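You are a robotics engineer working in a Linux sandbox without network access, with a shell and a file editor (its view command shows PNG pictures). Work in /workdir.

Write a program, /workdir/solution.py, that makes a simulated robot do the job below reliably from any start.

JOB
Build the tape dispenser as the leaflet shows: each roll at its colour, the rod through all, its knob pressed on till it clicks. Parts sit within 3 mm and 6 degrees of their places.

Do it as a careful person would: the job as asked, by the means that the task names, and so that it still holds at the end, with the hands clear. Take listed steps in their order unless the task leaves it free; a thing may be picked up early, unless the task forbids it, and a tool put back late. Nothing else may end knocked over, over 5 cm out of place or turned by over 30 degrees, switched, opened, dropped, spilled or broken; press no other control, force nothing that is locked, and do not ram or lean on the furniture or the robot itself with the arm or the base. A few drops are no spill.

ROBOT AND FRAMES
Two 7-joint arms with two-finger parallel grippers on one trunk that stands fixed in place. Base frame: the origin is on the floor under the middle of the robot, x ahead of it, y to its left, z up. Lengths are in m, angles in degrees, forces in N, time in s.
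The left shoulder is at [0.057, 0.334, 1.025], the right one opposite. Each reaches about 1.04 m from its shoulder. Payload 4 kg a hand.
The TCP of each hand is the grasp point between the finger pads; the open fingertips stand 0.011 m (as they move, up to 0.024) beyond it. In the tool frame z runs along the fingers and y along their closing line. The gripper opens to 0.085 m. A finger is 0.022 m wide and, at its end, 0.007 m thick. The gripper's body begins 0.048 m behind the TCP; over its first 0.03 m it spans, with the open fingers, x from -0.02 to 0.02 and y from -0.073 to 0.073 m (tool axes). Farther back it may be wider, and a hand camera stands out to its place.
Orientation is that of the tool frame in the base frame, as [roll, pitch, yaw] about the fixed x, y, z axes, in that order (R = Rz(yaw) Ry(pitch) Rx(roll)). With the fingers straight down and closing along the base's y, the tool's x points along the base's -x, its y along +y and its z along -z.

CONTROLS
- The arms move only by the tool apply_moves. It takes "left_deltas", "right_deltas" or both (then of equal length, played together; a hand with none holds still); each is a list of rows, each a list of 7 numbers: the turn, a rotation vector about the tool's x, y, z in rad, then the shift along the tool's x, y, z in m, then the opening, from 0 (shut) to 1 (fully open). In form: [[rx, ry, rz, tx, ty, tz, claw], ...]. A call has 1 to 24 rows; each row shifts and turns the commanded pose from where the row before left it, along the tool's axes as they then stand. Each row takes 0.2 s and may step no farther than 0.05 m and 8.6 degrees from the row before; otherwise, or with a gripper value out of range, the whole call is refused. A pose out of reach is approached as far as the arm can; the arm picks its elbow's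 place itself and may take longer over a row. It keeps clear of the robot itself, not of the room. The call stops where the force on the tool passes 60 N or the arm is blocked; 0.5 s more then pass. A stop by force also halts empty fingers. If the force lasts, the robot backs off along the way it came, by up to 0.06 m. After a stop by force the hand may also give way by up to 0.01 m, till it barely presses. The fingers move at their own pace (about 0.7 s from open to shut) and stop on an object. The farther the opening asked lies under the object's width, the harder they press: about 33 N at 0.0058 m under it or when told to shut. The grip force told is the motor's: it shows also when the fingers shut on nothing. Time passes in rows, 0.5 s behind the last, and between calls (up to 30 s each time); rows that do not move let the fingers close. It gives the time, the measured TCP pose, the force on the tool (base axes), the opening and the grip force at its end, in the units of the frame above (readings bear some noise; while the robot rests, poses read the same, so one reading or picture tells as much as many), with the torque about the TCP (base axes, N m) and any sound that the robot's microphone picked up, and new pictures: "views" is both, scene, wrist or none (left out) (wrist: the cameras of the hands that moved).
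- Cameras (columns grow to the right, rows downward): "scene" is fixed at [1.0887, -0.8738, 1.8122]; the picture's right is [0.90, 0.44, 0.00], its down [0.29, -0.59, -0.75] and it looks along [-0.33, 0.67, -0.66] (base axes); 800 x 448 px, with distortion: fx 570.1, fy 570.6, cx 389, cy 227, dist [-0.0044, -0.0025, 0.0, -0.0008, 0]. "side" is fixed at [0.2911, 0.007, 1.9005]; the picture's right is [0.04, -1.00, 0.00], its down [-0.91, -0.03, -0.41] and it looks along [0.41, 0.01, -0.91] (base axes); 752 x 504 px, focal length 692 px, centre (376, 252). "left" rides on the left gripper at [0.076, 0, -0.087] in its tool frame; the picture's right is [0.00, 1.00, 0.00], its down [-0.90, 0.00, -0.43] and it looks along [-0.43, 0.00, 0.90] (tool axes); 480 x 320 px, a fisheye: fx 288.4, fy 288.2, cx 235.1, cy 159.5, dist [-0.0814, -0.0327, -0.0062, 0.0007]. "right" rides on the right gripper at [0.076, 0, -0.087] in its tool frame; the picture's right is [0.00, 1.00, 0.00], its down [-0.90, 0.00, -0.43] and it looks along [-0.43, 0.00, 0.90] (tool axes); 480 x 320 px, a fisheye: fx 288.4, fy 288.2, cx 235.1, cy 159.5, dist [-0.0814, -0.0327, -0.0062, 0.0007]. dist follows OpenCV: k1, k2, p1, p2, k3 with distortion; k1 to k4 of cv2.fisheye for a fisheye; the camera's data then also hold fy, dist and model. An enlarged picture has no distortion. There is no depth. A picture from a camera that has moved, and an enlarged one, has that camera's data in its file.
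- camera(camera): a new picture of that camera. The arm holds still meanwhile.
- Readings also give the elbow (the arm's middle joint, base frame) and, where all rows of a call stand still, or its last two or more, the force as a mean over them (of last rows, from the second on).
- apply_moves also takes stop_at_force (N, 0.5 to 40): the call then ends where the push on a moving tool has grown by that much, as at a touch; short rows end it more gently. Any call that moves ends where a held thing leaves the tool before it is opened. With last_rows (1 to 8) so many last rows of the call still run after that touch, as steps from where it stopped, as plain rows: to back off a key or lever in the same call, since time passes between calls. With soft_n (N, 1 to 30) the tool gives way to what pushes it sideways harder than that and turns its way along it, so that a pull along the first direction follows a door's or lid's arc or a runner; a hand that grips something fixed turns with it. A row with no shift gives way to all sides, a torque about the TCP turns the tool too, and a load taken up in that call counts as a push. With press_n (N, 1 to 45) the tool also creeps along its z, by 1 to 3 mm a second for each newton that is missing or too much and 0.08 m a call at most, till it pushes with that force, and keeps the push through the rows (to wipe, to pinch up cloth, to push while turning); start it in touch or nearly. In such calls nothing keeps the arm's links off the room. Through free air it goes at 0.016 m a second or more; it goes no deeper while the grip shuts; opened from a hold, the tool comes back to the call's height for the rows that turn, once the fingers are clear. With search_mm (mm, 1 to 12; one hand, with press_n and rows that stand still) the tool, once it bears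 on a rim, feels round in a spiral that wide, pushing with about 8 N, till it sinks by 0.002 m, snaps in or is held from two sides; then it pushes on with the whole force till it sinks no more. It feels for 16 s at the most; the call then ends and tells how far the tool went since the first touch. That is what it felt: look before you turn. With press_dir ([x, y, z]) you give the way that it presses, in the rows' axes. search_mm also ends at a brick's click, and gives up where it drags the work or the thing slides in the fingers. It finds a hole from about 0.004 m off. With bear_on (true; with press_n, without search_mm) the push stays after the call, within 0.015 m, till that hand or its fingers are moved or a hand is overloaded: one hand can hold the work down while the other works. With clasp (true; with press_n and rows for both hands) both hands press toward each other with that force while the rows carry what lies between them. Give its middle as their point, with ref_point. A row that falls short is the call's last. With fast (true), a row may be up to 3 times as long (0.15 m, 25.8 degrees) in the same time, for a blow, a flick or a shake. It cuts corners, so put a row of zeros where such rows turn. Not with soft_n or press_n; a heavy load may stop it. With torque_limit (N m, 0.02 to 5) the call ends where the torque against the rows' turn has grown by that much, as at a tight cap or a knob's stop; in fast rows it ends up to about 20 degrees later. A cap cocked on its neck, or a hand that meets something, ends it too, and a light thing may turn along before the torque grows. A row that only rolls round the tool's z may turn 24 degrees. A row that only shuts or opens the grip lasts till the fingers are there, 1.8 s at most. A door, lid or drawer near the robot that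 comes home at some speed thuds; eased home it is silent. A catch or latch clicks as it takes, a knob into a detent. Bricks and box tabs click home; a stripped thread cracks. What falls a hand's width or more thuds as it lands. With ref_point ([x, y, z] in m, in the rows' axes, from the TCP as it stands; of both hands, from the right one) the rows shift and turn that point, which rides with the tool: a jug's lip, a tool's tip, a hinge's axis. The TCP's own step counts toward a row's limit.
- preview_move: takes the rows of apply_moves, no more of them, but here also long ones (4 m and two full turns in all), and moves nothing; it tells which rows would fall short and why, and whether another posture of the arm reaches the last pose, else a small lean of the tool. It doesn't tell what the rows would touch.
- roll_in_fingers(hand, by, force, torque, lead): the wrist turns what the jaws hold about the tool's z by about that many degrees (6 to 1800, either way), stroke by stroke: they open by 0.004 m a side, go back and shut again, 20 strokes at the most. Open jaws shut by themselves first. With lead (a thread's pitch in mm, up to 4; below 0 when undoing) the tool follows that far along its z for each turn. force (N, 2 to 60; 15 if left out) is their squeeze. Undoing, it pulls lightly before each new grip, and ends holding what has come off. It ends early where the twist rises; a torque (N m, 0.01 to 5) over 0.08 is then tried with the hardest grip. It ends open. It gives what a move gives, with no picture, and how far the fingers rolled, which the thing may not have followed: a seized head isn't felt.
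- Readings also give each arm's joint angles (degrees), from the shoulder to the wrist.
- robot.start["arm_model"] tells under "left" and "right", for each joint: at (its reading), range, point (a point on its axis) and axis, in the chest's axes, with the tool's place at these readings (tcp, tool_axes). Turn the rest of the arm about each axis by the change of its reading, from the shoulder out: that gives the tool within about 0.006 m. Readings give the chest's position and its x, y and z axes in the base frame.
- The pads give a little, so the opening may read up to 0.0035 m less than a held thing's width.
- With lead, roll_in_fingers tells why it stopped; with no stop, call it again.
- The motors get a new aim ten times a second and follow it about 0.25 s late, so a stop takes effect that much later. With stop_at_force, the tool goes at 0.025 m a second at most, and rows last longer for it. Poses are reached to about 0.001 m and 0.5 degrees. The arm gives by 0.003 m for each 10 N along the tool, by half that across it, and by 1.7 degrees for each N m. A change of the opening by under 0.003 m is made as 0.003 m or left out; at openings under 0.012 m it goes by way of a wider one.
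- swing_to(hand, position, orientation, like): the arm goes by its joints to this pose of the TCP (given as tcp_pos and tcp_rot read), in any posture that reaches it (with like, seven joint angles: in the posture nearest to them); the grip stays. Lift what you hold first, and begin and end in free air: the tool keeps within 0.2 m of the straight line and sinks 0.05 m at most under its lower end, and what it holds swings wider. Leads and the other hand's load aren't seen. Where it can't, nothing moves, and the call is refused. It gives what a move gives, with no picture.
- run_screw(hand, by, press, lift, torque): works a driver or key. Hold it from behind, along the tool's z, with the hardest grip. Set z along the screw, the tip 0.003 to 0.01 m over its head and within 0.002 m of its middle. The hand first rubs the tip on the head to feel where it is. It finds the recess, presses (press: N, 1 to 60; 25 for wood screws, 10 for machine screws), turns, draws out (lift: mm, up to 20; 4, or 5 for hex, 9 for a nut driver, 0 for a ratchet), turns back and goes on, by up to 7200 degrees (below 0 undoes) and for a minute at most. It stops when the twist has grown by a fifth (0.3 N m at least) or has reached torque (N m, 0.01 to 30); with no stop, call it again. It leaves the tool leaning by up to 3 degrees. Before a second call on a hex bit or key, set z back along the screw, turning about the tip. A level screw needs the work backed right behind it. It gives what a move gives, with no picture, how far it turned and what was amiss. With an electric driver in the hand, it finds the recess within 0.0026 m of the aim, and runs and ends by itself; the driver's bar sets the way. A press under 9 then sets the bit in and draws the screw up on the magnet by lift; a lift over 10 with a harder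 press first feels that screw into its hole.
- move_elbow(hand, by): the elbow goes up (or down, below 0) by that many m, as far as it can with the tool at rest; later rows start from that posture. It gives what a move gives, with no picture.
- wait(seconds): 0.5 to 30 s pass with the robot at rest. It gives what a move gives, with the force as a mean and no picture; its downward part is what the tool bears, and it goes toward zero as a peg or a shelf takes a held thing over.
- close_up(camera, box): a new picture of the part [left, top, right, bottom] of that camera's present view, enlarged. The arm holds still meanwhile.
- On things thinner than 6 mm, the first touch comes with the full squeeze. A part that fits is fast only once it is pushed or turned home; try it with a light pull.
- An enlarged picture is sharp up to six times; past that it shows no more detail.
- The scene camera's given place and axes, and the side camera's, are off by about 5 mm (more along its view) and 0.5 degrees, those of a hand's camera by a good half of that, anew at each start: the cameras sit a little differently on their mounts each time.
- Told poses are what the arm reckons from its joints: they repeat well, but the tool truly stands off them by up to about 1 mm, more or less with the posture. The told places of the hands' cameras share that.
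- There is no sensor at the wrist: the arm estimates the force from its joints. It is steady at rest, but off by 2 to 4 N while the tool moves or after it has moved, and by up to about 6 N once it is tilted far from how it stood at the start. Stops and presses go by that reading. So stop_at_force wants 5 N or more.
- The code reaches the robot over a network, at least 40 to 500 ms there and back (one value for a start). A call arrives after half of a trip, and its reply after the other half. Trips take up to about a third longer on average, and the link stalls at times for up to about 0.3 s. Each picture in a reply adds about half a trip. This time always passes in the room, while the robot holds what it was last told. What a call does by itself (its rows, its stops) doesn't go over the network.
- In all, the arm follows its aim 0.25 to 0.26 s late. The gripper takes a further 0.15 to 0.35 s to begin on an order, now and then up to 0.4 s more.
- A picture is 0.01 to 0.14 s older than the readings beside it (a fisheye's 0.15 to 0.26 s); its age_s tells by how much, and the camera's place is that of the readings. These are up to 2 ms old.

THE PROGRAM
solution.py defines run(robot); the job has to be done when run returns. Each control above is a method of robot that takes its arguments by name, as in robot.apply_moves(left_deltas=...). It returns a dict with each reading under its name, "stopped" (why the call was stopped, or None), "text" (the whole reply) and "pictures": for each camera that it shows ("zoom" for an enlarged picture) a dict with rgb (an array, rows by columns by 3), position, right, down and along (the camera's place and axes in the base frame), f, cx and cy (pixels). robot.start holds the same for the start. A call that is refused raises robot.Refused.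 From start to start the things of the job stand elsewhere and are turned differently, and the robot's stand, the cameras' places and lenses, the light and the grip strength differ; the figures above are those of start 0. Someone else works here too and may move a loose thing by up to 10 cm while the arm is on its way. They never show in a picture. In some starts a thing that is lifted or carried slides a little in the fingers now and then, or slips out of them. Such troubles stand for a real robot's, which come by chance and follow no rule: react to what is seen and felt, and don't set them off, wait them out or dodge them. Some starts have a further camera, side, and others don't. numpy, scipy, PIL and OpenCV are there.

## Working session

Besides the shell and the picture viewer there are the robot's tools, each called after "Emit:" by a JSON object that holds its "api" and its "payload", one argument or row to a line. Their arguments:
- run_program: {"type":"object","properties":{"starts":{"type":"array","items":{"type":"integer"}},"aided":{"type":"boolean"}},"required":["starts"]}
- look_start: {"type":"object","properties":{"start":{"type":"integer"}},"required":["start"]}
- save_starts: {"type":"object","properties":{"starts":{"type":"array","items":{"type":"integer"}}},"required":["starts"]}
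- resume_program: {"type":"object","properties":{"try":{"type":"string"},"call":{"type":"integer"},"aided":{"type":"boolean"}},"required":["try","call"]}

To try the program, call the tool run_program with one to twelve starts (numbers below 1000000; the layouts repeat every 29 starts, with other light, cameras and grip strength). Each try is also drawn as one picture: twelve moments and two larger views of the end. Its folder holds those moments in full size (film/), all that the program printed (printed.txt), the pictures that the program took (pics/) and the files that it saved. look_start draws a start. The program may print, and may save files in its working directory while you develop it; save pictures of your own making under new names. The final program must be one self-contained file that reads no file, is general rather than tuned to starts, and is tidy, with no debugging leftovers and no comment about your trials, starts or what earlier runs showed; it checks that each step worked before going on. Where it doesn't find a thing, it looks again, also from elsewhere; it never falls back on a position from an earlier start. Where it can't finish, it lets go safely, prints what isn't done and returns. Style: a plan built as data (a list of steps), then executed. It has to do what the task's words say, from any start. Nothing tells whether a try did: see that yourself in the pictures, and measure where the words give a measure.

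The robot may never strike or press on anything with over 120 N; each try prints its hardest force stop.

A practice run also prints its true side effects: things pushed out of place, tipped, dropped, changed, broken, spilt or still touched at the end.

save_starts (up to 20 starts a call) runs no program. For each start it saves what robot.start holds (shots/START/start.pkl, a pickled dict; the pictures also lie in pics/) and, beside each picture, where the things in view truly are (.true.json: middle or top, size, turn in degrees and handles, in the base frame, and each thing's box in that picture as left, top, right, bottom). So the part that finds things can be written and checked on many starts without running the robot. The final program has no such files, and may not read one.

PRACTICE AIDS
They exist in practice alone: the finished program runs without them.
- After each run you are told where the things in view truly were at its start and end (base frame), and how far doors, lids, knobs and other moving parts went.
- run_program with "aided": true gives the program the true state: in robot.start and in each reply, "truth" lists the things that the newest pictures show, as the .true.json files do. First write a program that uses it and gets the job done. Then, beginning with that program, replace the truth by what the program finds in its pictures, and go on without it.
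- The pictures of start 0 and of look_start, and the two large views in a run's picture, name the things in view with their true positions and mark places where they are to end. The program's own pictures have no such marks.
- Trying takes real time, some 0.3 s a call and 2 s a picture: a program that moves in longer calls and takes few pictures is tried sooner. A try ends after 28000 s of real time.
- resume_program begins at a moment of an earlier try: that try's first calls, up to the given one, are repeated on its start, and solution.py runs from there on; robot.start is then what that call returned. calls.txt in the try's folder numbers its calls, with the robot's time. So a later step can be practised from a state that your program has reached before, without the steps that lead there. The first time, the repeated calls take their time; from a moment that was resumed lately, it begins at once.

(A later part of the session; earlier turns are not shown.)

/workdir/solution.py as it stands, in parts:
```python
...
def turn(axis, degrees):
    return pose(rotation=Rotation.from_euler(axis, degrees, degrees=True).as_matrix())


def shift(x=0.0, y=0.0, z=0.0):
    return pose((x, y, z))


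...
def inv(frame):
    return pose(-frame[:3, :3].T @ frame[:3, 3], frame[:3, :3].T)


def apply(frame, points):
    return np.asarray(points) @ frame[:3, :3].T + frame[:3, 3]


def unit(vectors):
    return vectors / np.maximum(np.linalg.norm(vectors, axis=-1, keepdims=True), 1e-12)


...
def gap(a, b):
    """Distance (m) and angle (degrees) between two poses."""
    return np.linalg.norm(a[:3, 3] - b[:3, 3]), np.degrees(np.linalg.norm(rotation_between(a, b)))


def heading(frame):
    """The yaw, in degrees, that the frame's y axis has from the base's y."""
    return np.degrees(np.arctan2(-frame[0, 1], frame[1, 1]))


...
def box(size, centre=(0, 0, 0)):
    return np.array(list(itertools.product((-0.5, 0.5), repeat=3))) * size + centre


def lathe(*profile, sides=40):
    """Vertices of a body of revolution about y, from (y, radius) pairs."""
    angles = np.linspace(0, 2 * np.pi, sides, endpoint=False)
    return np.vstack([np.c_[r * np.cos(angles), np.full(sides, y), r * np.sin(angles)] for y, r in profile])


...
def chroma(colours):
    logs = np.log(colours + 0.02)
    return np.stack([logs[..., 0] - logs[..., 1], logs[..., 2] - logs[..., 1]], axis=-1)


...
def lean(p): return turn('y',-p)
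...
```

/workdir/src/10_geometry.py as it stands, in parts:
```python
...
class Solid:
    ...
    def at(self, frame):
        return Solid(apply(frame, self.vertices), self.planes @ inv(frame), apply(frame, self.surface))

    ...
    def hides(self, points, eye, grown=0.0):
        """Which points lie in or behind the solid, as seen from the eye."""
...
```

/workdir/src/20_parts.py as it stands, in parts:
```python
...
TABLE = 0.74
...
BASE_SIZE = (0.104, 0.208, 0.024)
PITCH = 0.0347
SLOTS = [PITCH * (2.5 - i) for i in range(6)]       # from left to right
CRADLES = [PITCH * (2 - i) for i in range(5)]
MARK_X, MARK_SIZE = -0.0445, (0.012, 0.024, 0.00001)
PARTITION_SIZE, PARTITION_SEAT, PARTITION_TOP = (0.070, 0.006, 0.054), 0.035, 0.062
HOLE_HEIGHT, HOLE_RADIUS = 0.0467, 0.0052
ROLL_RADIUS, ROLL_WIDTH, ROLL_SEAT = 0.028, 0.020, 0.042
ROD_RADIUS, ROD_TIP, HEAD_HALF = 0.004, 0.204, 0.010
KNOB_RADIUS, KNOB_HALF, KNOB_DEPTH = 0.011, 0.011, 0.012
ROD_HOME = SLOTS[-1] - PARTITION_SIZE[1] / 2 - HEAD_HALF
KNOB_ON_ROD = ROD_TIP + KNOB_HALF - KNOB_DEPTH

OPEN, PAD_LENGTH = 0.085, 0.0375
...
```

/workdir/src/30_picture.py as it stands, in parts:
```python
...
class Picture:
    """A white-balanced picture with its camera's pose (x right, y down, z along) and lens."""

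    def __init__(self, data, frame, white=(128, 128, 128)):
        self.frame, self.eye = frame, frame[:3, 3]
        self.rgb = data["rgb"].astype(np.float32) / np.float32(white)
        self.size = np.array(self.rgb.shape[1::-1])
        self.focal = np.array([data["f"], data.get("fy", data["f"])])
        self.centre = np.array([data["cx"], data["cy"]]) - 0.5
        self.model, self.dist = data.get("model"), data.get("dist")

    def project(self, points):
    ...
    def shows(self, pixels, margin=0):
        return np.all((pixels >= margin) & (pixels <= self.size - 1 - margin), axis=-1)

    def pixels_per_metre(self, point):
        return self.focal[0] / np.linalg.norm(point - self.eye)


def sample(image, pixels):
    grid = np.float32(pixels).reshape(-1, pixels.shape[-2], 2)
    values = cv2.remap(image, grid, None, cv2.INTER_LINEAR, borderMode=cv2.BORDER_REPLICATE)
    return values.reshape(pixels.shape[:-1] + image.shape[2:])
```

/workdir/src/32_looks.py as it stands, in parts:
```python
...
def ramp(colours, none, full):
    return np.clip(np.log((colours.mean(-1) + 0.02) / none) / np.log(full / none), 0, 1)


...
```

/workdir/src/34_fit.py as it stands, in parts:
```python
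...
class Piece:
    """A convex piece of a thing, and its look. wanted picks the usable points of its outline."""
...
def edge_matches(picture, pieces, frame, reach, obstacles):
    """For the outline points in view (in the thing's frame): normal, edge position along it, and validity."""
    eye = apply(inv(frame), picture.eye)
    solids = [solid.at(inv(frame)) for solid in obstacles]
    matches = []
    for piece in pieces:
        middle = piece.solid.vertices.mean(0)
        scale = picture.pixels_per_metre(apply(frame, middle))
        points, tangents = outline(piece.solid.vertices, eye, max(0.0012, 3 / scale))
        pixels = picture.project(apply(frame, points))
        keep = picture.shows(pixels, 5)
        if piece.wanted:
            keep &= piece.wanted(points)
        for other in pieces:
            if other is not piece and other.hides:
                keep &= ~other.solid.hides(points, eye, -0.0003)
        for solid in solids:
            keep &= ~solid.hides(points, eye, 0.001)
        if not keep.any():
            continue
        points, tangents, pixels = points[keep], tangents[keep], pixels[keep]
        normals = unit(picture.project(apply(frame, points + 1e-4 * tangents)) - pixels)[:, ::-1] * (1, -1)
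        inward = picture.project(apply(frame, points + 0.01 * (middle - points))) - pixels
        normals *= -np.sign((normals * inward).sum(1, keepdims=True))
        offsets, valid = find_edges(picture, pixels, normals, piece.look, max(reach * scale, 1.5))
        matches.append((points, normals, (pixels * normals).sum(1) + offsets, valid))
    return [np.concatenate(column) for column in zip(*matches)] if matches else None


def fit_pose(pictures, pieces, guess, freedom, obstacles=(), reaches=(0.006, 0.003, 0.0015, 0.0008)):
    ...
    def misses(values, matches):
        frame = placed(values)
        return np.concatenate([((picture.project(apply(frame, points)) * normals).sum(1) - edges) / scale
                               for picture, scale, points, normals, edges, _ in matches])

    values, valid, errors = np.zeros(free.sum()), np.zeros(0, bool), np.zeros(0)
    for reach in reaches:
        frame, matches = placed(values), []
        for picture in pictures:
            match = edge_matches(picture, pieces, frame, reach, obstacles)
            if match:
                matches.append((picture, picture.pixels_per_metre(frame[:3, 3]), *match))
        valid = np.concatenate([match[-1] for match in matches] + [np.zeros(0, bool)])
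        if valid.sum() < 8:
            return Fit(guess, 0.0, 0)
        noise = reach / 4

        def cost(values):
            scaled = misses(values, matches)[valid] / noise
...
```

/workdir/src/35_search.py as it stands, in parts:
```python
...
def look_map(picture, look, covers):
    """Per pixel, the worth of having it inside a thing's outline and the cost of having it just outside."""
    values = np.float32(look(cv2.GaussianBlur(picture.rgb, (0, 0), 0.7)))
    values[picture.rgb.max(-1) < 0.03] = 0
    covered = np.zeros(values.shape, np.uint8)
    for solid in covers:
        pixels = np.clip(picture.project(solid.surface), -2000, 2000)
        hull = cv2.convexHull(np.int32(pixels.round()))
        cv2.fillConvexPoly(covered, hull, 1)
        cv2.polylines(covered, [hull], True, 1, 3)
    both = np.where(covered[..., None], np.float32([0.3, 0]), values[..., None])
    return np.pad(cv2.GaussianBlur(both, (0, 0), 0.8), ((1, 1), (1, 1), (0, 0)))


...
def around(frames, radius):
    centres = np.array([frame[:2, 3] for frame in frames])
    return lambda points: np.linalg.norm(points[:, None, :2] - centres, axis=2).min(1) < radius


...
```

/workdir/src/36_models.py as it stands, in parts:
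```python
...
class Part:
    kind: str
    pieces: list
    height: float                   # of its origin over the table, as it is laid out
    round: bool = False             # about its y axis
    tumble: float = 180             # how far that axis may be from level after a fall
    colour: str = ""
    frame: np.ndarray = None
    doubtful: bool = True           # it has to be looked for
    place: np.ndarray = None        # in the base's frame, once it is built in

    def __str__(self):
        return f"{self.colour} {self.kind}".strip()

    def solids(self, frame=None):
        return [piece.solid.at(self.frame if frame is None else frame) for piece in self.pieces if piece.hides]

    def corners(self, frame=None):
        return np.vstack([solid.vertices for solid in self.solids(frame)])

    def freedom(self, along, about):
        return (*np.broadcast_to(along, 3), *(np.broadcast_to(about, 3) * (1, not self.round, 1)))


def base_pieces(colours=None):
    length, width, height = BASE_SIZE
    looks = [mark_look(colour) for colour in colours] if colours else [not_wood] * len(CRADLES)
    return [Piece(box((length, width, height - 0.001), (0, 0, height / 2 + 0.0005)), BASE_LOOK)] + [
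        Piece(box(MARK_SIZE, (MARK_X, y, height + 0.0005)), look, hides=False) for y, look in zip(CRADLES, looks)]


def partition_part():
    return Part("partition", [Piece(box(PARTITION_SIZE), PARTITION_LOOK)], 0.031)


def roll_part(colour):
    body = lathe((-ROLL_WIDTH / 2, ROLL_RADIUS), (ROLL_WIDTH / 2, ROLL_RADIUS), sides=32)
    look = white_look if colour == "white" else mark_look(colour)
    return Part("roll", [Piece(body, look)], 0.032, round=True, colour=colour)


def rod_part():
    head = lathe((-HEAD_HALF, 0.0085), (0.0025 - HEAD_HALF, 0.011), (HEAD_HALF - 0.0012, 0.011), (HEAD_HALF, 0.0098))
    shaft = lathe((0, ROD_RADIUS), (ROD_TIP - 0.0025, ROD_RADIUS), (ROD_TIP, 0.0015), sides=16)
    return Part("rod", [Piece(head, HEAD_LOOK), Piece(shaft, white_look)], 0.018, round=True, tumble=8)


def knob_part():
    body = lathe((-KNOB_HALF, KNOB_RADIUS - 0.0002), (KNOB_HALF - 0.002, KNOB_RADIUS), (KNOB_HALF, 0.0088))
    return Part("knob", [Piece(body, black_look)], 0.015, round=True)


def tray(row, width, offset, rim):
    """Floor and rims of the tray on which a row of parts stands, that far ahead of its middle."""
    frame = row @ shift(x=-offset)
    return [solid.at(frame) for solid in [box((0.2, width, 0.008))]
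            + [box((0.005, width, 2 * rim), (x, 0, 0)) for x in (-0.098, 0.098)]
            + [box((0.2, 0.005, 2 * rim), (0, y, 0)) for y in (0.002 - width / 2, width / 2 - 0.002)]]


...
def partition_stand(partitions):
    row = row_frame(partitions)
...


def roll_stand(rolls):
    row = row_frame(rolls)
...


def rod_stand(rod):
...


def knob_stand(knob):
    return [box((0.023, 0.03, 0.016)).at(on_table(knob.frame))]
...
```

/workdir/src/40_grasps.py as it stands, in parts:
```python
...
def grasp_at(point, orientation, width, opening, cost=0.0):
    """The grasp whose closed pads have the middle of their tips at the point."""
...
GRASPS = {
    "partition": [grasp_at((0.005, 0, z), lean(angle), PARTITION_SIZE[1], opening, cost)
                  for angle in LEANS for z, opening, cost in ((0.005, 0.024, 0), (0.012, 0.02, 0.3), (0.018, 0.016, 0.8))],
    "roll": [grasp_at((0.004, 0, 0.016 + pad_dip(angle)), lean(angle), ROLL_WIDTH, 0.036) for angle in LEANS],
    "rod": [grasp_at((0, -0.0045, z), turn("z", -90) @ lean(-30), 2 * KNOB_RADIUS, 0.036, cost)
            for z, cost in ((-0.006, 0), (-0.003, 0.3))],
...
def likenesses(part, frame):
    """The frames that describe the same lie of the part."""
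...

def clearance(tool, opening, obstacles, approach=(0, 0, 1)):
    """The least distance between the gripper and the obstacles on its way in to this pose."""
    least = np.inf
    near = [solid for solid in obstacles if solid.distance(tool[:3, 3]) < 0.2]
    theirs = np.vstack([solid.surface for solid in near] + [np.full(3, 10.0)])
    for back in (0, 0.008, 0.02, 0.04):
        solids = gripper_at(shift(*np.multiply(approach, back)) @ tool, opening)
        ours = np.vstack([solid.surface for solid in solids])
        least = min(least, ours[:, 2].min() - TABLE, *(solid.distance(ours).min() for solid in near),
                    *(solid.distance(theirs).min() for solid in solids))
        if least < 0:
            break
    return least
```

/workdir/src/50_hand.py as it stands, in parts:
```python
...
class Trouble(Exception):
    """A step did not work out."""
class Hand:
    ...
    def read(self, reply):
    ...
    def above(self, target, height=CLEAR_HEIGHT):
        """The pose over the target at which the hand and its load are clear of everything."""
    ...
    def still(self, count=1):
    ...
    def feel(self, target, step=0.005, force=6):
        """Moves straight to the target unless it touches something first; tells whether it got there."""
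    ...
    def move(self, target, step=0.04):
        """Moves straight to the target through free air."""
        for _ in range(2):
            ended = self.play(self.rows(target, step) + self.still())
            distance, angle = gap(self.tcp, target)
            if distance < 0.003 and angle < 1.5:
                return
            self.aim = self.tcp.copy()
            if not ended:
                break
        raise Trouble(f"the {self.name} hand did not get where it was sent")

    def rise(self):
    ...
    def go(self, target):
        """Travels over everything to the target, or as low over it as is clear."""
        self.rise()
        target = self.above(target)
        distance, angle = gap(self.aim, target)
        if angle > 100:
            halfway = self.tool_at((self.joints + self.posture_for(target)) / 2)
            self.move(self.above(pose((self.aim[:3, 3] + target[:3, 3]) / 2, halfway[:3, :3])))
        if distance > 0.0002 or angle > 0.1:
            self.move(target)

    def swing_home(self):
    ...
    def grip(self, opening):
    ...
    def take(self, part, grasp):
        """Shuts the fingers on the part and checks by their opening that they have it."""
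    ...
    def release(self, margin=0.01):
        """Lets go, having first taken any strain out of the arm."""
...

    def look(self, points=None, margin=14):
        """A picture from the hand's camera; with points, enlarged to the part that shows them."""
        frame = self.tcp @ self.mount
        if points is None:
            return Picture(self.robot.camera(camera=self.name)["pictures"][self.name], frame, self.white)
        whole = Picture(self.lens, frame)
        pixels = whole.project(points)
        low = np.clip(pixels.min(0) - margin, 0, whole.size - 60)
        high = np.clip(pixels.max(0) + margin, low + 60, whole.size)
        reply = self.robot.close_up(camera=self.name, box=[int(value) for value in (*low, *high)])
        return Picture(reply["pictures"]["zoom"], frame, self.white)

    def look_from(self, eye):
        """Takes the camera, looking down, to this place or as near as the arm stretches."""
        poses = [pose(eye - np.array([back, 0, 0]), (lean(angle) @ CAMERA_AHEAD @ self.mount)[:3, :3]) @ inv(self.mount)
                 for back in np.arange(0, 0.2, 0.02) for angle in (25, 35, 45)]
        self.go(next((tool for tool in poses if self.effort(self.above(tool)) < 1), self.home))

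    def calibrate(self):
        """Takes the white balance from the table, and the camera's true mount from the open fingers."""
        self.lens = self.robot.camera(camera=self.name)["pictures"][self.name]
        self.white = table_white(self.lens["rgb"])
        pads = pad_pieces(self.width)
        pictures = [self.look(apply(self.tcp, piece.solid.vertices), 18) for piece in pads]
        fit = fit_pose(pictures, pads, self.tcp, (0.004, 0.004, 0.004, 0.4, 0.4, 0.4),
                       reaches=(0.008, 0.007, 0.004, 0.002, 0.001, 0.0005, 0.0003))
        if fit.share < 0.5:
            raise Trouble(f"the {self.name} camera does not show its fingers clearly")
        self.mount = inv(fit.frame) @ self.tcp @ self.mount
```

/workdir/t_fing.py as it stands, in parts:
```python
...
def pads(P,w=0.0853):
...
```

View /workdir/tmp/a.png

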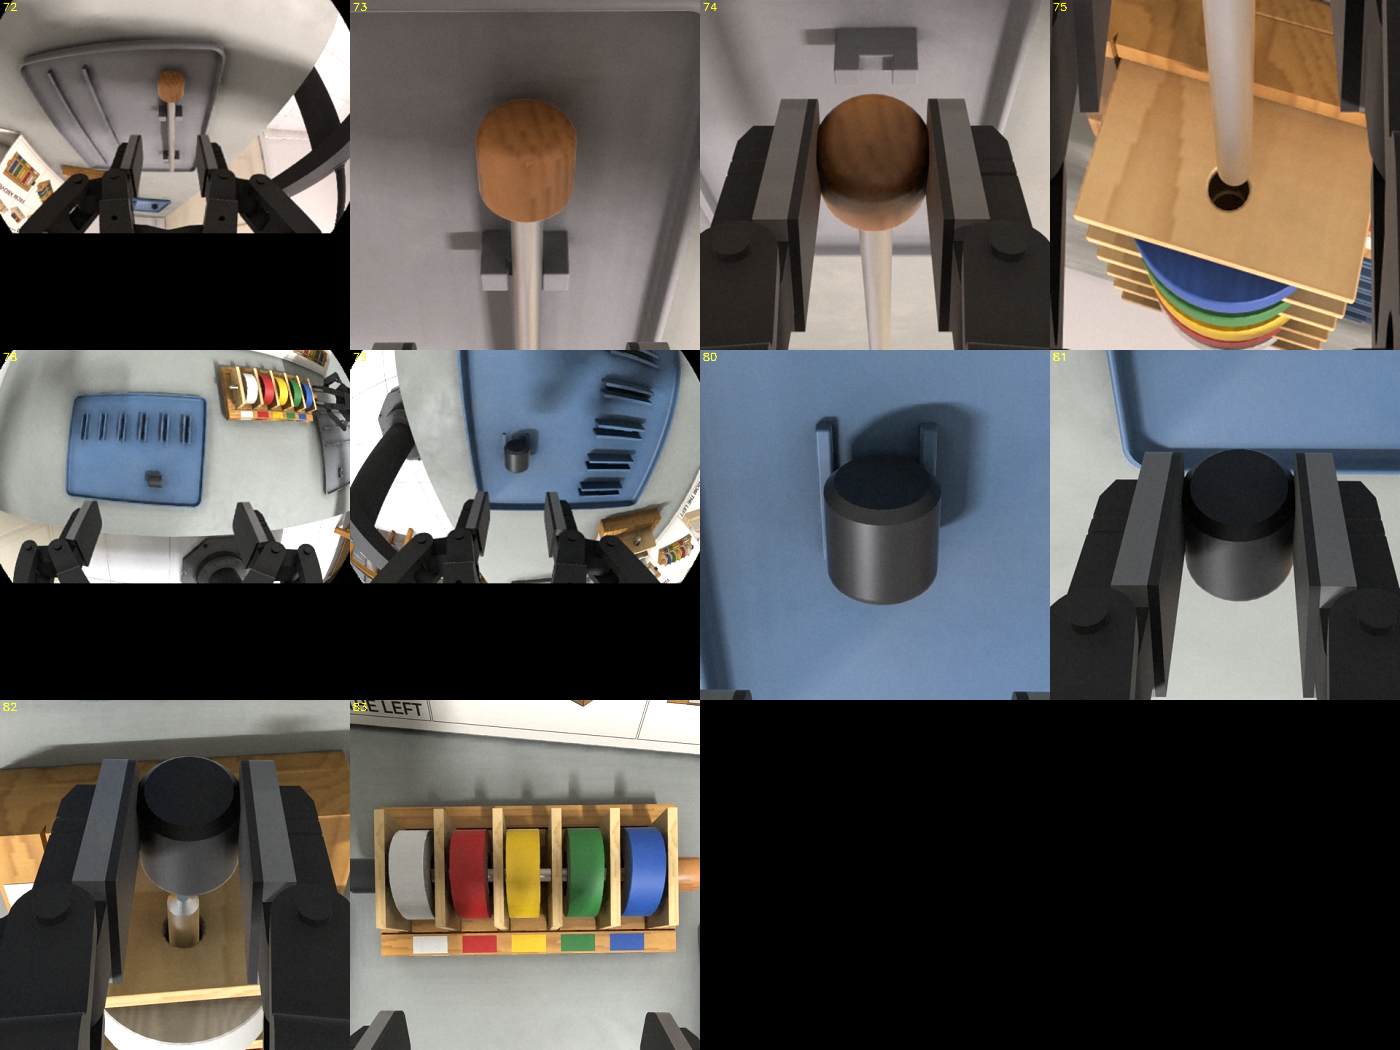

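```bash
cd /workdir; python - <<'E'
s=open('src/30_picture.py').read()
s=s.replace('''    def __init__(self, data, frame, white=(128, 128, 128)):
        self.frame, self.eye = frame, frame[:3, 3]''','''    def __init__(self, data, frame, white=(128, 128, 128), fingers=()):
        self.frame, self.eye, self.fingers = frame, frame[:3, 3], list(fingers)''')
s=s.replace('''    def pixels_per_metre(''','''    def sees(self, points, obstacles):
        hidden = [solid.hides(points, self.eye) for solid in [*obstacles, *self.fingers]]
        return self.shows(self.project(points), 2) & ~np.any(hidden, axis=0)

    def colours(self, points):
        return sample(self.rgb, self.project(points))

    def pixels_per_metre(''')
open('src/30_picture.py','w').write(s)
s=open('src/34_fit.py').read()
s=s.replace("for solid in obstacles]\n    matches","for solid in [*obstacles, *picture.fingers]]\n    matches")
s=s.replace('''        for solid in solids:
            keep &= ~solid.hides(points, eye, 0.001)''','''        for solid in solids:
            keep &= ~solid.hides(points, eye, 0.0005)''')
open('src/34_fit.py','w').write(s)
s=open('src/35_search.py').read()
s=s.replace("    for solid in covers:\n","    for solid in [*covers, *picture.fingers]:\n")
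open('src/35_search.py','w').write(s)
s=open('src/50_hand.py').read()
a=s.index('    def look(self');b=s.index('    def look_from')
s=s[:a]+'''    def look(self, points=None, margin=14):
        """A picture from the hand's camera; with points, enlarged to the part that shows them."""
        frame = self.tcp @ self.mount
        if points is None:
            data = self.robot.camera(camera=self.name)["pictures"][self.name]
        else:
            whole = Picture(self.lens, frame)
            pixels = whole.project(points)
            low = np.clip(pixels.min(0) - margin, 0, whole.size - 60)
            high = np.clip(pixels.max(0) + margin, low + 60, whole.size)
            data = self.robot.close_up(camera=self.name, box=[int(value) for value in (*low, *high)])["pictures"]["zoom"]
        return Picture(data, frame, self.white, self.solids()[:6])

'''+s[b:]
s=s.replace('''        fit = fit_pose(pictures, pads, self.tcp,''','''        for picture in pictures:
            picture.fingers = []
        fit = fit_pose(pictures, pads, self.tcp,''')
s=s.replace('''            distance, angle = gap(self.tcp, target)
            if distance < 0.003 and angle < 1.5:
                return
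            self.aim = self.tcp.copy()
''','''            distance, angle = gap(self.tcp, target)
            self.aim = self.tcp.copy()
            if distance < 0.003 and angle < 1.5:
                return
''').replace("if distance > 0.0002 or angle > 0.1:","if distance > 0.001 or angle > 0.5:")
open('src/50_hand.py','w').write(s)
s=open('src/36_models.py').read()
s=s.replace('''def rod_part():''','''def rod_part(steel=white_look):''').replace("Piece(shaft, white_look)]","Piece(shaft, steel)]")
s=s.replace('''    place: np.ndarray = None ''','''    hole: tuple = None              # middles of the opening that tells its two ways round apart, and its radius
    place: np.ndarray = None ''')
s=s.replace('''    return Part("partition", [Piece(box(PARTITION_SIZE), PARTITION_LOOK)], 0.031)''','''    mouths = [(0, side * PARTITION_SIZE[1] / 2, HOLE_HEIGHT - PARTITION_SEAT) for side in (1, -1)]
    return Part("partition", [Piece(box(PARTITION_SIZE), PARTITION_LOOK)], 0.031, hole=(mouths, HOLE_RADIUS))''')
s=s.replace('''0.015, round=True)''','''0.015, round=True, hole=([(0, -KNOB_HALF, 0)], ROD_RADIUS))''')
s=s.replace('''def tray(''','''def end_face(side):
    """What a hand sees of the outermost partition from that side, in the base's frame."""
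    y = side * SLOTS[0]
    mouth = lathe((0, HOLE_RADIUS), (side * 0.00001, HOLE_RADIUS)).at(shift(0, y + side * PARTITION_SIZE[1] / 2, HOLE_HEIGHT))
    return [Piece(mouth, lambda colours: ramp(colours, 1.0, 0.15), hides=False),
            Piece(box(PARTITION_SIZE, (0, y, PARTITION_SEAT)), PARTITION_LOOK, hides=False,
                  wanted=lambda points: points[:, 2] > BASE_SIZE[2] + 0.002)]


def tray(''')
open('src/36_models.py','w').write(s)
E
cat > src/60_scene.py <<'E'
# ---------------------------------------------------------------- what stands where

def hole_contrast(part, frame, pictures, obstacles):
    """How much the part's hole stands out from the face around it, if the part lies this way round."""
    mouths, radius = part.hole
    angles = np.linspace(0, 2 * np.pi, 16, endpoint=False)
    circle = radius * np.c_[np.cos(angles), 0 * angles, np.sin(angles)]
    contrasts = [0.0]
    for picture, mouth in itertools.product(pictures, mouths):
        inner, outer = (apply(frame, mouth + scale * circle) for scale in (0.65, 1.35))
        facing = np.sign(mouth[1]) * frame[:3, 1] @ unit(picture.eye - apply(frame, mouth))
        seen = picture.sees(inner, obstacles) & picture.sees(outer, obstacles)
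        if facing > 0.25 and seen.sum() >= 10:
            steps = np.log((picture.colours(inner[seen]) + 0.03) / (picture.colours(outer[seen]) + 0.03))
            contrasts.append(np.linalg.norm(steps, axis=1).mean())
    return max(contrasts)


class Scene:
    """The parts as the hands' cameras last saw them."""

    VIEWS = [(-0.03, 0.0, 0.21), (-0.02, 0.13, 0.19), (-0.02, -0.13, 0.19)]

    def __init__(self, left, right):
        self.left, self.right = left, right
        self.base = Part("base", base_pieces(), 0)
        self.partitions = [partition_part() for _ in SLOTS]
        self.rolls = {colour: roll_part(colour) for colour in COLOURS}
        self.rod, self.knob = rod_part(), knob_part()
        self.parts = [self.base, *self.partitions, *self.rolls.values(), self.rod, self.knob]
        self.stands, self.marks = [], None

    def things(self, but=None):
        return [solid for part in self.parts if part is not but and not part.doubtful for solid in part.solids()]

    def obstacles(self, hand, but=None):
        other = self.right if hand is self.left else self.left
        return self.stands + self.things(but) + other.solids()

    def move_base(self, frame):
        self.base.frame = frame
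        for part in self.parts:
            if part.place is not None:
                part.frame = frame @ part.place

    # ---- finding things

    def survey(self):
        """Finds the parts as they are laid out, and from them the stands that they are in."""
        left, right = self.left.look(), self.right.look()
        self.spot([self.base], left, 0.5)
        self.spot(self.partitions, left, 0.55)
        self.spot([self.knob], left, 0.4)
        coloured = [roll for colour, roll in self.rolls.items() if colour != "white"]
        for roll in coloured:
            self.spot([roll], right, 0.5)
        row = [roll.frame for roll in coloured if not roll.doubtful]
        self.spot([self.rolls["white"]], right, 0.25, around(row, 0.065) if row else anywhere)
        self.spot([self.rod], right, 0.4)
        for part in (self.knob, self.rod):
            if not part.doubtful:
                part.doubtful = not self.examine(self.nearer_hand(part), part, part.frame, tumbled=False)
        for part in [self.base] + [part for part in self.parts if part.doubtful and part is not self.base]:
            self.find(part)
        self.stands = (partition_stand(self.partitions) + roll_stand(self.rolls.values())
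                       + rod_stand(self.rod) + knob_stand(self.knob))

    def spot(self, parts, picture, least, region=anywhere):
        for part, (score, frame) in zip(parts, search(parts[0], [picture], self.things(), region, count=len(parts))):
            if score > least:
                part.frame, part.doubtful = frame, False

    def nearer_hand(self, part):
        if part.frame is None or self.base.frame is None:
            return self.right if part.kind in ("roll", "rod") else self.left
        return self.left if part.frame[1, 3] > min(self.base.frame[1, 3] - 0.03, 0.05) else self.right

    def find(self, part):
        """Looks for the part where it last was, then all over the table."""
        part.doubtful, tumbled = True, part is not self.base
        spots = [(self.left if y > 0 else self.right, (0.68, y), anywhere) for y in (0.28, 0.02, -0.25, 0.52, -0.45)]
        if part.frame is not None:
            spots.sort(key=lambda spot: abs(spot[1][1] - part.frame[1, 3]))
            spots.insert(0, (self.nearer_hand(part), part.frame[:2, 3], around([part.frame], 0.15)))
        for hand, spot, region in spots:
            self.make_room(hand)
            hand.look_from((*spot, TABLE + 0.3))
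            for score, frame in search(part, [hand.look()], self.things(), region, tumbled, count=2):
                if score > 0.3 and self.examine(hand, part, frame, tumbled):
                    part.doubtful = False
                    return
        raise Trouble(f"the {part} is nowhere to be seen")

    def examine(self, hand, part, guess, tumbled):
        """Looks closely at a likely place, from several sides; tells whether the part is there, and notes how it lies."""
        reach = np.linalg.norm(part.corners(np.eye(4)), axis=1).max()
        around_it = guess[:3, 3] + box((2 * reach + 0.02, 2 * reach + 0.02, 0.03)).vertices
        self.make_room(hand)
        pictures = []
        for view in [(-0.04, 0, 0.27)] if part is self.base else self.VIEWS:
            hand.look_from(guess[:3, 3] + view)
            pictures.append(hand.look(around_it))
        _, frame = search(part, pictures, self.things(part), around([guess], 0.03), tumbled)[0]
        if part is self.base and frame[1, 1] < 0:
            frame = frame @ turn("z", 180)
        obstacles, tilt = self.obstacles(hand, part), 5 if tumbled else 0
        freedom = part.freedom((0.004, 0.004, 0.004 if tumbled else 0.001), (tilt, tilt, 3))
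        fits = [fit_pose(pictures, part.pieces, frame @ flip, freedom, obstacles)
                for flip in ([np.eye(4), turn("x", 180)] if part.hole else [np.eye(4)])]
        fit = max(fits, key=lambda fit: fit.share + (hole_contrast(part, fit.frame, pictures, obstacles) if part.hole else 0))
        if fit.share < 0.4:
            return False
        part.frame = fit.frame
        if part is self.base:
            self.move_base(fit.frame)
            self.marks = self.marks or self.read_marks(pictures[0])
        return True

    def read_marks(self, picture):
        """The colours of the cradles' marks, from left to right."""
        tints = chroma(picture.colours(apply(self.base.frame, [(MARK_X, y, BASE_SIZE[2]) for y in CRADLES])))
        marks = min(itertools.permutations(COLOURS), key=lambda order: np.sum((tints - [COLOURS[c] for c in order])**2))
        if np.linalg.norm(tints - [COLOURS[colour] for colour in marks], axis=1).max() > 0.55:
            raise Trouble("the colour marks cannot be read")
        self.base.pieces = base_pieces(marks)
        return marks

    def make_room(self, hand):
        other = self.right if hand is self.left else self.left
        other.go(other.aside)

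    # ---- following things

    def track(self, hand, part, along, about, reach=0.006):
        """Fits the part to a new picture; tells whether it is about where it was."""
        reaches = [reach * factor for factor in (1, 0.5, 0.25)] + [0.0008]
        fit = fit_pose([hand.look(part.corners())], part.pieces, part.frame, part.freedom(along, about),
                       self.obstacles(hand, part), reaches)
        if fit.share < 0.4 or fit.count < 15:
            return False
        part.frame = fit.frame
        return True

    def track_base(self, hand):
        found = self.track(hand, self.base, (0.003, 0.003, 0.001), (0, 0, 1.5))
        self.move_base(self.base.frame)
        return found

    def track_load(self, hand):
        """Sees how the load sits in the fingers, where it can only have slid along the pads."""
        part = hand.load
        along, about = ((0.003, 0.0003, 0.005), (0.3, 4, 0.3)) if part.kind in ("partition", "roll") else (
            (0.0003, 0.002, 0.003), (2, 0, 0.4))
        if self.track(hand, part, along, about, 0.008):
            hand.held = inv(hand.tcp) @ part.frame


E
cat > src/70_job.py <<'E'
# ---------------------------------------------------------------- the job

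@dataclass
class Choice:
    """A way to pick a part up: the frame it is taken by, the grasp, and where that frame ends in the base's."""
    frame: np.ndarray
    grasp: Grasp
    place: np.ndarray = None


class Job:
    def __init__(self, robot):
        self.robot = robot
        self.left, self.right = self.hands = Hand(robot, "left"), Hand(robot, "right")
        self.scene = Scene(*self.hands)

    # ---- picking up

    def choose(self, hand, part, place, run_up):
        """The easiest clear grasp from which the hand can bring the part to its place, or None."""
        base, obstacles = self.scene.base.frame, self.scene.obstacles(hand, part)
        places = likenesses(part, place) if part.kind in ("rod", "knob") else [place]

        def effort(frame, grasp, moves):
            return max(hand.effort(shift(z=z) @ frame @ move @ grasp.tool) for move in moves for z in (0, 0.07))

        options = []
        for grasp in GRASPS[part.kind]:
            end = min(places, key=lambda place: effort(base @ place, grasp, (np.eye(4), run_up)))
            cost = grasp.cost + effort(base @ end, grasp, (np.eye(4), run_up))
            options += [(cost + effort(frame, grasp, [np.eye(4)]), Choice(frame, grasp, end))
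                        for frame in likenesses(part, part.frame)]
        for cost, choice in sorted(options, key=lambda option: option[0]):
            tool = choice.frame @ choice.grasp.tool
            if (cost < np.inf and clearance(tool, choice.grasp.opening, obstacles, way_out(tool)) > 0.001
                    and hand.reaches(tool)):
                return choice
        return None

    def pick_up(self, hand, part, chooser):
        """Takes the part as the chooser says, watching it on the way in, and lifts it clear."""
        scene = self.scene
        scene.make_room(hand)
        choice = chooser()
        for _ in range(4):
            if choice is None:
                raise Trouble(f"the {part} cannot be gripped where it lies")
            part.frame, tool = choice.frame, choice.frame @ choice.grasp.tool
            hand.opening = choice.grasp.opening
            hand.go(shift(*0.055 * way_out(tool)) @ tool)
            if not scene.track(hand, part, (0.004, 0.004, 0.001), (1, 1, 3), 0.008):
                break
            distance, angle = gap(part.frame, choice.frame)
            if distance > 0.01 or angle > 8:
                choice = chooser()
                continue
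            seen, tool = part.frame, part.frame @ choice.grasp.tool
            hand.move(shift(*0.045 * way_out(tool)) @ tool)
            if not (hand.feel(tool, 0.02, 7) and scene.track(hand, part, 0.002, 2, 0.004)):
                break
            if gap(part.frame, seen)[0] < 0.003:
                hand.take(part, choice.grasp)
                for neighbour in scene.parts:
                    neighbour.doubtful |= leans_on(neighbour, part)
                hand.move(shift(*0.025 * way_out(tool)) @ tool, 0.015)
                hand.rise()
                return choice
            choice = chooser()
        part.doubtful = True
        raise Trouble(f"the {part} is not where it was")

    def fetch(self, hand, parts, place, run_up=np.eye(4)):
        """Gets one of the parts into a hand, ready to be built in; gives that hand and the part's place."""
        scene = self.scene
        for part in [scene.base, *parts]:
            if part.doubtful:
                scene.find(part)
        parts = sorted(parts, key=lambda part: (has_tumbled(part), gap(part.frame, scene.base.frame)[0]))
        for part in parts:
            chooser = functools.partial(self.choose, hand, part, place, run_up)
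            if chooser():
                return hand, self.pick_up(hand, part, chooser).place
        raise Trouble(f"the {parts[0]} cannot be gripped where it lies")

    def put_back(self, hand):
        """Sets the load down where it was taken."""
        part = hand.load
        hand.go(hand.taken_at)
        hand.feel(hand.taken_at, 0.02)
        hand.release()
        part.doubtful = True

    def recover(self):
        """Leaves both hands empty and clear of everything."""
        for hand in self.hands:
            for action in (lambda: hand.load and self.put_back(hand), hand.rise):
                try:
                    action()
                except (Trouble, self.robot.Refused) as trouble:
                    print(f"While clearing the {hand.name} hand: {trouble}")

    # ---- the steps

    def look_around(self):
        for hand in self.hands:
            hand.opening = OPEN
            hand.swing_home()
            hand.calibrate()
        self.scene = Scene(*self.hands)
        self.scene.survey()

    def see_base(self, hand):
        """Checks the base's pose from where the hand is, and looks for the base if it has been moved."""
        base = self.scene.base
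        if not self.scene.track_base(hand):
            base.doubtful = True
            if not self.scene.examine(hand, base, base.frame, tumbled=False):
                raise Trouble("the base is not where it was")
            base.doubtful = False

    def lower_in(self, hand, place, seat):
        """Lowers the load to the place, lets go, and checks that it has settled on its seat."""
        scene, part, grasp = self.scene, hand.load, hand.grasp
        for _ in range(3):
            hand.go(scene.base.frame @ place @ shift(x=-0.09) @ grasp.tool)
            scene.track_load(hand)
            self.see_base(hand)
            tool = scene.base.frame @ place @ inv(hand.held)
            if part.kind == "roll":
                tool[2, 3] = (scene.base.frame @ place @ grasp.tool)[2, 3]
            hand.go(tool)
            hand.move(hand.above(tool, TABLE + (PARTITION_TOP if part.kind == "roll" else BASE_SIZE[2]) + 0.008), 0.02)
            if hand.feel(tool) or hand.tcp[2, 3] - tool[2, 3] < (0.006 if part.kind == "partition" else 0.01):
                break
        else:
            raise Trouble(f"the {part} does not go in")
        hand.release(0.008)
        hand.rise()
        hand.grip(0.06)
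        part.frame = scene.base.frame @ seat
        seen = scene.track(hand, part, (0.001, 0.002, 0.001), 2, 0.004)
        if not (seen and self.sits_at(part, seat)):
            scene.find(part)
        if not self.sits_at(part, seat):
            raise Trouble(f"the {part} does not sit in its place")
        part.place = seat

    def sits_at(self, part, seat):
        gaps = [gap(frame, self.scene.base.frame @ seat) for frame in likenesses(part, part.frame)]
        return any(distance < 0.0025 and angle < 5 for distance, angle in gaps)

    def seat_partition(self, slot):
        seat = shift(0, SLOTS[slot], PARTITION_SEAT)
        loose = [part for part in self.scene.partitions if part.place is None]
        self.lower_in(*self.fetch(self.left, loose, shift(z=-0.0005) @ seat), seat)

    def seat_roll(self, cradle):
        roll = self.scene.rolls[self.scene.marks[cradle]]
        self.lower_in(*self.fetch(self.right, [roll], shift(0, CRADLES[cradle], ROLL_RELEASE)),
                      shift(0, CRADLES[cradle], ROLL_SEAT))

    def watch_base(self):
        self.left.opening = OPEN
        self.left.look_from(apply(self.scene.base.frame, (-0.04, 0.03, 0.26)))
        self.see_base(self.left)

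    def sight(self, hand, side, obstacles):
        """The base's frame as the hand sees the outermost partition and its hole from that side."""
        base, pieces = self.scene.base.frame, end_face(side)
        picture = hand.look(apply(base, pieces[1].solid.vertices), 4)
        fit = fit_pose([picture], pieces, base, (0.002, 0.0004, 0.0015, 0, 0, 0), obstacles, (0.004, 0.002, 0.001, 0.0006))
        if fit.share < 0.3:
            raise Trouble("the hole for the rod is not to be seen")
        return fit.frame

    def aim_rod(self, start):
        """Brings the rod's tip before the first hole; gives the base's frame as seen from there."""
        hand, rod, scene = self.right, self.scene.rod, self.scene
        hand.move(scene.base.frame @ start @ inv(hand.held), 0.02)
        pictures = [hand.look(points) for points in (rod.solids()[0].vertices, apply(rod.frame, box((0.03, 0.07, 0.03), (0, ROD_TIP - 0.02, 0)).vertices))]
        fit = fit_pose(pictures, rod_part(steel_on_wood).pieces, rod.frame, (0.0004, 0.002, 0.003, 2, 0, 0.7),
                       reaches=(0.008, 0.004, 0.002, 0.001, 0.0006))
        if fit.share < 0.3:
            raise Trouble("the rod is not to be seen in the fingers")
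        rod.frame, hand.held = fit.frame, inv(hand.tcp) @ fit.frame
        return self.sight(hand, -1, rod.solids())

    def thread_rod(self):
        scene, hand, rod = self.scene, self.right, self.scene.rod
        travel = ROD_TIP - HEAD_HALF
        run_up = shift(y=-travel - 0.016)
        _, place = self.fetch(hand, [rod], shift(0, ROD_HOME - 0.0005, HOLE_HEIGHT), run_up)
        hand.go(scene.base.frame @ place @ run_up @ hand.grasp.tool)
        self.watch_base()
        for _ in range(3):
            hand.go(scene.base.frame @ place @ run_up @ inv(hand.held))
            base, before = self.aim_rod(place @ run_up), scene.base.frame
            start = base @ place @ run_up @ inv(hand.held)
            hand.move(start)
            for depth in [PITCH * i + 0.012 for i in range(5)] + [travel]:
                free = hand.feel(base @ place @ shift(y=depth - travel) @ inv(hand.held))
                if not (scene.track_base(self.left) and free and gap(scene.base.frame, before)[0] < 0.004):
                    break
            else:
                hand.release(0.012)
                rod.place = shift(0, ROD_HOME, ROD_REST)
                scene.move_base(scene.base.frame)
                hand.move(shift(*-0.02 * base[:3, 1]) @ hand.aim)
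                return
            hand.move(start, 0.01)
            self.see_base(self.left)
        raise Trouble("the rod does not pass through the holes")

    def back_rod(self):
        """Sets the right hand's shut fingers just behind the rod's head."""
        hand, rod = self.right, self.scene.rod
        tool = grasp_at((0, -HEAD_HALF - 0.0087, -0.006), turn("z", -90) @ lean(-30), 0, 0).tool
        stop = min((frame @ tool for frame in likenesses(rod, rod.frame)), key=hand.effort)
        behind = shift(*-0.015 * rod.frame[:3, 1]) @ stop
        hand.opening = 0
        hand.go(behind)
        hand.move(behind, 0.02)
        hand.move(stop, 0.005)

    def press_knob(self):
        scene, hand, knob = self.scene, self.left, self.scene.knob
        run_up = shift(y=KNOB_DEPTH + 0.016)
        _, place = self.fetch(hand, [knob], shift(0, ROD_HOME + KNOB_ON_ROD, ROD_REST), run_up)
        hand.look_from(apply(scene.base.frame, (-0.04, 0.06, 0.26)))
        self.see_base(hand)
        self.back_rod()
        hand.go(scene.base.frame @ place @ run_up @ inv(hand.held))
        for x, z in KNOB_TRIES:
            hand.move(scene.base.frame @ place @ run_up @ inv(hand.held), 0.02)
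            scene.track_load(hand)
            base = self.sight(hand, 1, scene.rod.solids() + knob.solids()) @ shift(x, 0, z)
            hand.move(base @ place @ shift(y=KNOB_DEPTH + 0.005) @ inv(hand.held), 0.005)
            hand.feel(base @ place @ shift(y=0.002) @ inv(hand.held), 0.002, 5)
            if apply(inv(base @ place), knob.frame[:3, 3])[1] < 0.004:
                break
        else:
            raise Trouble("the knob does not go onto the rod")
        hand.release(0.011)
        knob.place = place
        axis, on = base[:3, 1], hand.aim
        hand.move(shift(*0.025 * axis) @ on, 0.01)
        hand.grip(0)
        hand.move(shift(*0.019 * axis) @ on, 0.005)
        clicked = self.squeeze()
        rows = [hand.rows(shift(*0.04 * hand.side * axis) @ hand.aim, count=8) + hand.still() for hand in self.hands]
        self.both(*rows)
        if not clicked:
            raise Trouble("the knob did not click")

    def both(self, left, right, **options):
        reply = self.robot.apply_moves(left_deltas=left, right_deltas=right, **options)
        for hand in self.hands:
            hand.read(reply)
            hand.aim = hand.tcp.copy()
        return reply

    def squeeze(self):
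        """Presses knob and rod together between both hands, harder and harder; tells whether it clicked."""
        return any("snap" in str(self.both(self.left.still(8), self.right.still(8), clasp=True, press_n=force).get("heard"))
                   for force in (6, 12, 18, 24, 32, 40))

    def finish(self):
        self.right.go(self.right.aside)
        self.watch_base()
        for hand in self.hands:
            hand.opening = OPEN
            hand.go(hand.aside)


E
cat > src/80_plan.py <<'E'
# ---------------------------------------------------------------- the plan

@dataclass
class Step:
    name: str
    action: object
    arguments: tuple = ()
    attempts: int = 5


PLAN = [
    Step("find the parts", Job.look_around, attempts=2),
    *(Step(f"partition into slot {slot + 1}", Job.seat_partition, (slot,)) for slot in range(len(SLOTS))),
    *(Step(f"roll onto mark {cradle + 1}", Job.seat_roll, (cradle,)) for cradle in range(len(CRADLES))),
    Step("rod through all", Job.thread_rod),
    Step("knob on till it clicks", Job.press_knob),
    Step("check the dispenser", Job.finish, attempts=2),
]


def carry_out(job, step):
    for _ in range(step.attempts):
        try:
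            step.action(job, *step.arguments)
            return True
        except (Trouble, job.robot.Refused) as trouble:
            print(f"{step.name}: {trouble}")
            job.recover()
    return False


def run(robot):
    job = Job(robot)
    for index, step in enumerate(PLAN):
        if not carry_out(job, step):
            print("Not done:", "; ".join(step.name for step in PLAN[index:]))
            return
    print("The dispenser is built.")
E
python - <<'E'
s=open('/workdir/src/20_parts.py').read()
s=s.replace("ROLL_RADIUS, ROLL_WIDTH, ROLL_SEAT = 0.028, 0.020, 0.042","ROLL_RADIUS, ROLL_WIDTH, ROLL_SEAT = 0.028, 0.020, 0.042\nROLL_RELEASE = 0.0478               # the pads do not fit between the partitions")
s=s.replace("KNOB_ON_ROD = ROD_TIP + KNOB_HALF - KNOB_DEPTH\n","ROD_REST = HOLE_HEIGHT - HOLE_RADIUS + ROD_RADIUS\nKNOB_ON_ROD = ROD_TIP + KNOB_HALF - KNOB_DEPTH\nKNOB_TRIES = [(0, 0), (0, 0.0012), (0, -0.0012), (0.0012, 0.0005), (-0.0012, 0.0005), (0, 0.0024), (0, -0.0024)]\n")
open('/workdir/src/20_parts.py','w').write(s)
s=open('/workdir/src/40_grasps.py').read()
s=s.replace('''def clearance(tool, opening, obstacles, approach=(0, 0, 1)):''','''def has_tumbled(part):
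    return abs(part.frame[2, 1]) > 0.2 or (not part.round and part.frame[2, 2] < 0.97)


def leans_on(part, other):
    if part is other or part.doubtful or not has_tumbled(part):
        return False
    return min(solid.distance(mine.surface).min() for solid in other.solids() for mine in part.solids()) < 0.005


def way_out(tool):
    """The steepest way up along the pads."""
    return unit(np.array([0, 0, 1]) - tool[2, 1] * tool[:3, 1])


def clearance(tool, opening, obstacles, approach):''').replace("shift(*np.multiply(approach, back))","shift(*back * approach)")
open('/workdir/src/40_grasps.py','w').write(s)
E
cat > dev_tail.py <<'E'


# ======== development only
import pickle,time as _time,traceback
np.set_printoptions(precision=1,suppress=True,linewidth=200)
LOG=open('log.txt','w')
def log(*a):
    print(*a,file=LOG);LOG.flush()
def vec(T): return np.r_[T[:3,3]*1e3,np.degrees(Rotation.from_matrix(T[:3,:3]).as_rotvec())]
TRUTH=[[]];CALL=[0]
class Spy:
    def __init__(s,r): s._r=r;s.start=r.start;s.Refused=r.Refused;TRUTH[0]=r.start.get('truth') or []
    def __getattr__(s,k):
        def f(**a):
            CALL[0]+=1;n=CALL[0]
            try: d=getattr(s._r,k)(**a)
            except s.Refused as e:
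                log(f'#{n} {k} REFUSED',e);raise
            if d.get('truth'): TRUTH[0]=d['truth']
            if k in('apply_moves','swing_to','move_elbow','wait'):
                hs=[h for h in('left','right') if h+'_deltas' in a or a.get('hand')==h]
                extra=[l[:110] for l in d['text'].split('\n') if not l.startswith(('time','left','right','chest'))]
                for h in hs: log(f'    #{n} t{d["time"]} {"feel" if "stop_at_force" in a else k[:5]} {h[0]} p',np.array(d[h+'_tcp_pos'])*1e3,'F',d[h+'_contact_force'],'w',d[h+'_grip_width'],'q',np.round(d[h+'_joint angles']).astype(int),*extra)
            return d
        return f
NP=[0];_look=Hand.look
def look(self,*a,**k):
    p=_look(self,*a,**k);NP[0]+=1;p.n=NP[0]
    d=dict(p.__dict__);d.pop('fingers');d['rgb']=cv2.imencode('.png',np.round(p.rgb*np.float32(self.white)).astype(np.uint8))[1];d.update(white=self.white,truth=TRUTH[0],tcp=self.tcp,width=self.width,hand=self.name)
    pickle.dump(d,open(f'v{NP[0]:03d}.pkl','wb'));return p
Hand.look=look
def _kind(pieces):
    v=np.ptp(pieces[0].solid.vertices,axis=0)*1e3
    return {104:'dispenser base',70:'partition',56:'satin roll',10:'sight'}.get(round(v[0]),'steel rod' if len(pieces)==2 and abs(v[1]-20)<.1 else 'rod knob' if len(pieces)==1 else 'pads')
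def _err(kind,F):
    name='dispenser base' if kind=='sight' else kind
    c=apply(F,{'dispenser base':(0,0,0.012),'steel rod':(0,0.097,0)}.get(name,(0,0,0)))
    ts=[t for t in TRUTH[0] if t['name']==name]
    if not ts: return ''
    t=min(ts,key=lambda t:np.linalg.norm(t['centre']-c));y=t['yaw']+(0 if 'rod' in name else 90)
    return f"err {(c-t['centre'])*1e3} yaw {(heading(F)-y+90)%180-90:.1f} tilt {t['tilt']}"
_fit=fit_pose;NF=[0]
def fit_pose(pictures,pieces,guess,freedom,obstacles=(),reaches=(0.006,0.003,0.0015,0.0008)):
    f=_fit(pictures,pieces,guess,freedom,obstacles,reaches);k=_kind(pieces);NF[0]+=1
    pickle.dump(dict(pics=[p.n for p in pictures],fingers=[bool(p.fingers) for p in pictures],kind=k,guess=guess,freedom=freedom,reaches=reaches,frame=f.frame,share=f.share,by=traceback.extract_stack()[-3].name+'.'+traceback.extract_stack()[-2].name,obstacles=[(s.vertices.astype('f4'),s.planes.astype('f4')) for s in obstacles],err=_err(k,f.frame)),open(f'f{NF[0]:03d}.pkl','wb'))
    log(f'  #{CALL[0]} f{NF[0]} v{[p.n for p in pictures]} {traceback.extract_stack()[-3].name} {k.split()[-1]} {f.share:.2f}/{f.count} d',vec(inv(guess)@f.frame),_err(k,f.frame));return f
_search=search
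def search(part,pictures,*a,**k):
    t=_time.process_time();r=_search(part,pictures,*a,**k);log(f'  #{CALL[0]} search v{[p.n for p in pictures]} {part} {_time.process_time()-t:.1f}s',*[f'{s:.2f} {vec(F).round().astype(int)} {_err(_kind(part.pieces),F)[:22]}|' for s,F in r[:2]]);return r
_hc=hole_contrast
def hole_contrast(*a):
    r=_hc(*a);log(f'  hole {r:.2f}');return r
_carry=carry_out
def carry_out(job,step):
    log(f'STEP #{CALL[0]}',step.name);return _carry(job,step)
_print=print
def print(*a,**k):
    _print(*a,**k)
    if not k: log('SAY',*a)
_run=run
def run(robot):
    try: _run(Spy(robot))
    except Exception: log(traceback.format_exc());_print(traceback.format_exc()[-400:])
E
cat > mk.sh <<'E'
#!/bin/sh
cd /workdir; cat src/[0-9]*.py > solution.py; [ "$1" = final ] || cat dev_tail.py $1 >> solution.py; python -m py_compile solution.py && wc -l solution.py
E
chmod +x mk.sh; ./mk.sh; python -m pyflakes solution.py 2>&1 | head
```

```text
1443 solution.py
python3.13: No module named pyflakes
```

Emit:
{"api": "run_program", "payload": {
  "starts": [2],
  "aided": true
}}

```text
start 2: the program ran to its end; ended at 96 s after 65 calls; force stops 0; side effects: none; picture: runs/014_start2/film.png
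truly, at the start (base frame, m): dispenser base middle [0.775, 0.095, 0.752], turned -85.0 degrees; partition middle [0.705, 0.46, 0.771], turned -93.0 degrees; partition middle [0.703, 0.422, 0.771], turned -93.0 degrees; partition middle [0.701, 0.384, 0.771], turned -93.0 degrees; partition middle [0.699, 0.346, 0.771], turned -93.0 degrees; partition middle [0.697, 0.308, 0.771], turned -93.0 degrees; partition middle [0.695, 0.27, 0.771], turned -93.0 degrees; satin roll middle [0.732, -0.231, 0.772], turned -81.0 degrees; satin roll middle [0.707, -0.08, 0.772], turned -81.0 degrees; satin roll middle [0.741, -0.281, 0.772], turned -81.0 degrees; satin roll middle [0.724, -0.181, 0.772], turned -81.0 degrees; satin roll middle [0.715, -0.13, 0.772], turned -81.0 degrees; steel rod middle [0.63, -0.197, 0.758], turned -171.0 degrees; rod knob middle [0.606, 0.324, 0.755], turned -3.0 degrees; satin roll tray middle [0.686, -0.187, 0.749], turned -81.0 degrees; partition tray middle [0.665, 0.367, 0.748], turned -93.0 degrees
truly, at the end (base frame, m): dispenser base middle [0.775, 0.095, 0.752], turned -85.0 degrees; partition middle [0.705, 0.46, 0.771], turned -93.0 degrees; partition middle [0.703, 0.422, 0.771], turned -93.0 degrees; partition middle [0.701, 0.384, 0.771], turned -93.0 degrees; partition middle [0.699, 0.346, 0.771], turned -93.0 degrees; partition middle [0.697, 0.308, 0.771], turned -93.0 degrees; partition middle [0.695, 0.27, 0.771], turned -93.0 degrees; satin roll middle [0.732, -0.231, 0.772], turned -81.0 degrees; satin roll middle [0.707, -0.08, 0.772], turned -81.0 degrees; satin roll middle [0.741, -0.281, 0.772], turned -81.0 degrees; satin roll middle [0.724, -0.181, 0.772], turned -81.0 degrees; satin roll middle [0.715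, -0.13, 0.772], turned -81.0 degrees; steel rod middle [0.63, -0.197, 0.758], turned -171.0 degrees; rod knob middle [0.606, 0.324, 0.755], turned -3.0 degrees; dispenser leaflet middle [0.986, 0.078, 0.873], turned -90.0 degrees; partition tray middle [0.665, 0.367, 0.748], turned -93.0 degrees
find the parts: the colour marks cannot be read
find the parts: the colour marks cannot be read
Not done: find the parts; partition into slot 1; partition into slot 2; partition into slot 3; partition into slot 4; partition into slot 5; partition into slot 6; roll onto mark 1; roll onto mark 2; roll onto mark 3; roll onto mark 4; roll onto mark 5; rod through all; knob on till it clicks; check the dispenser
```

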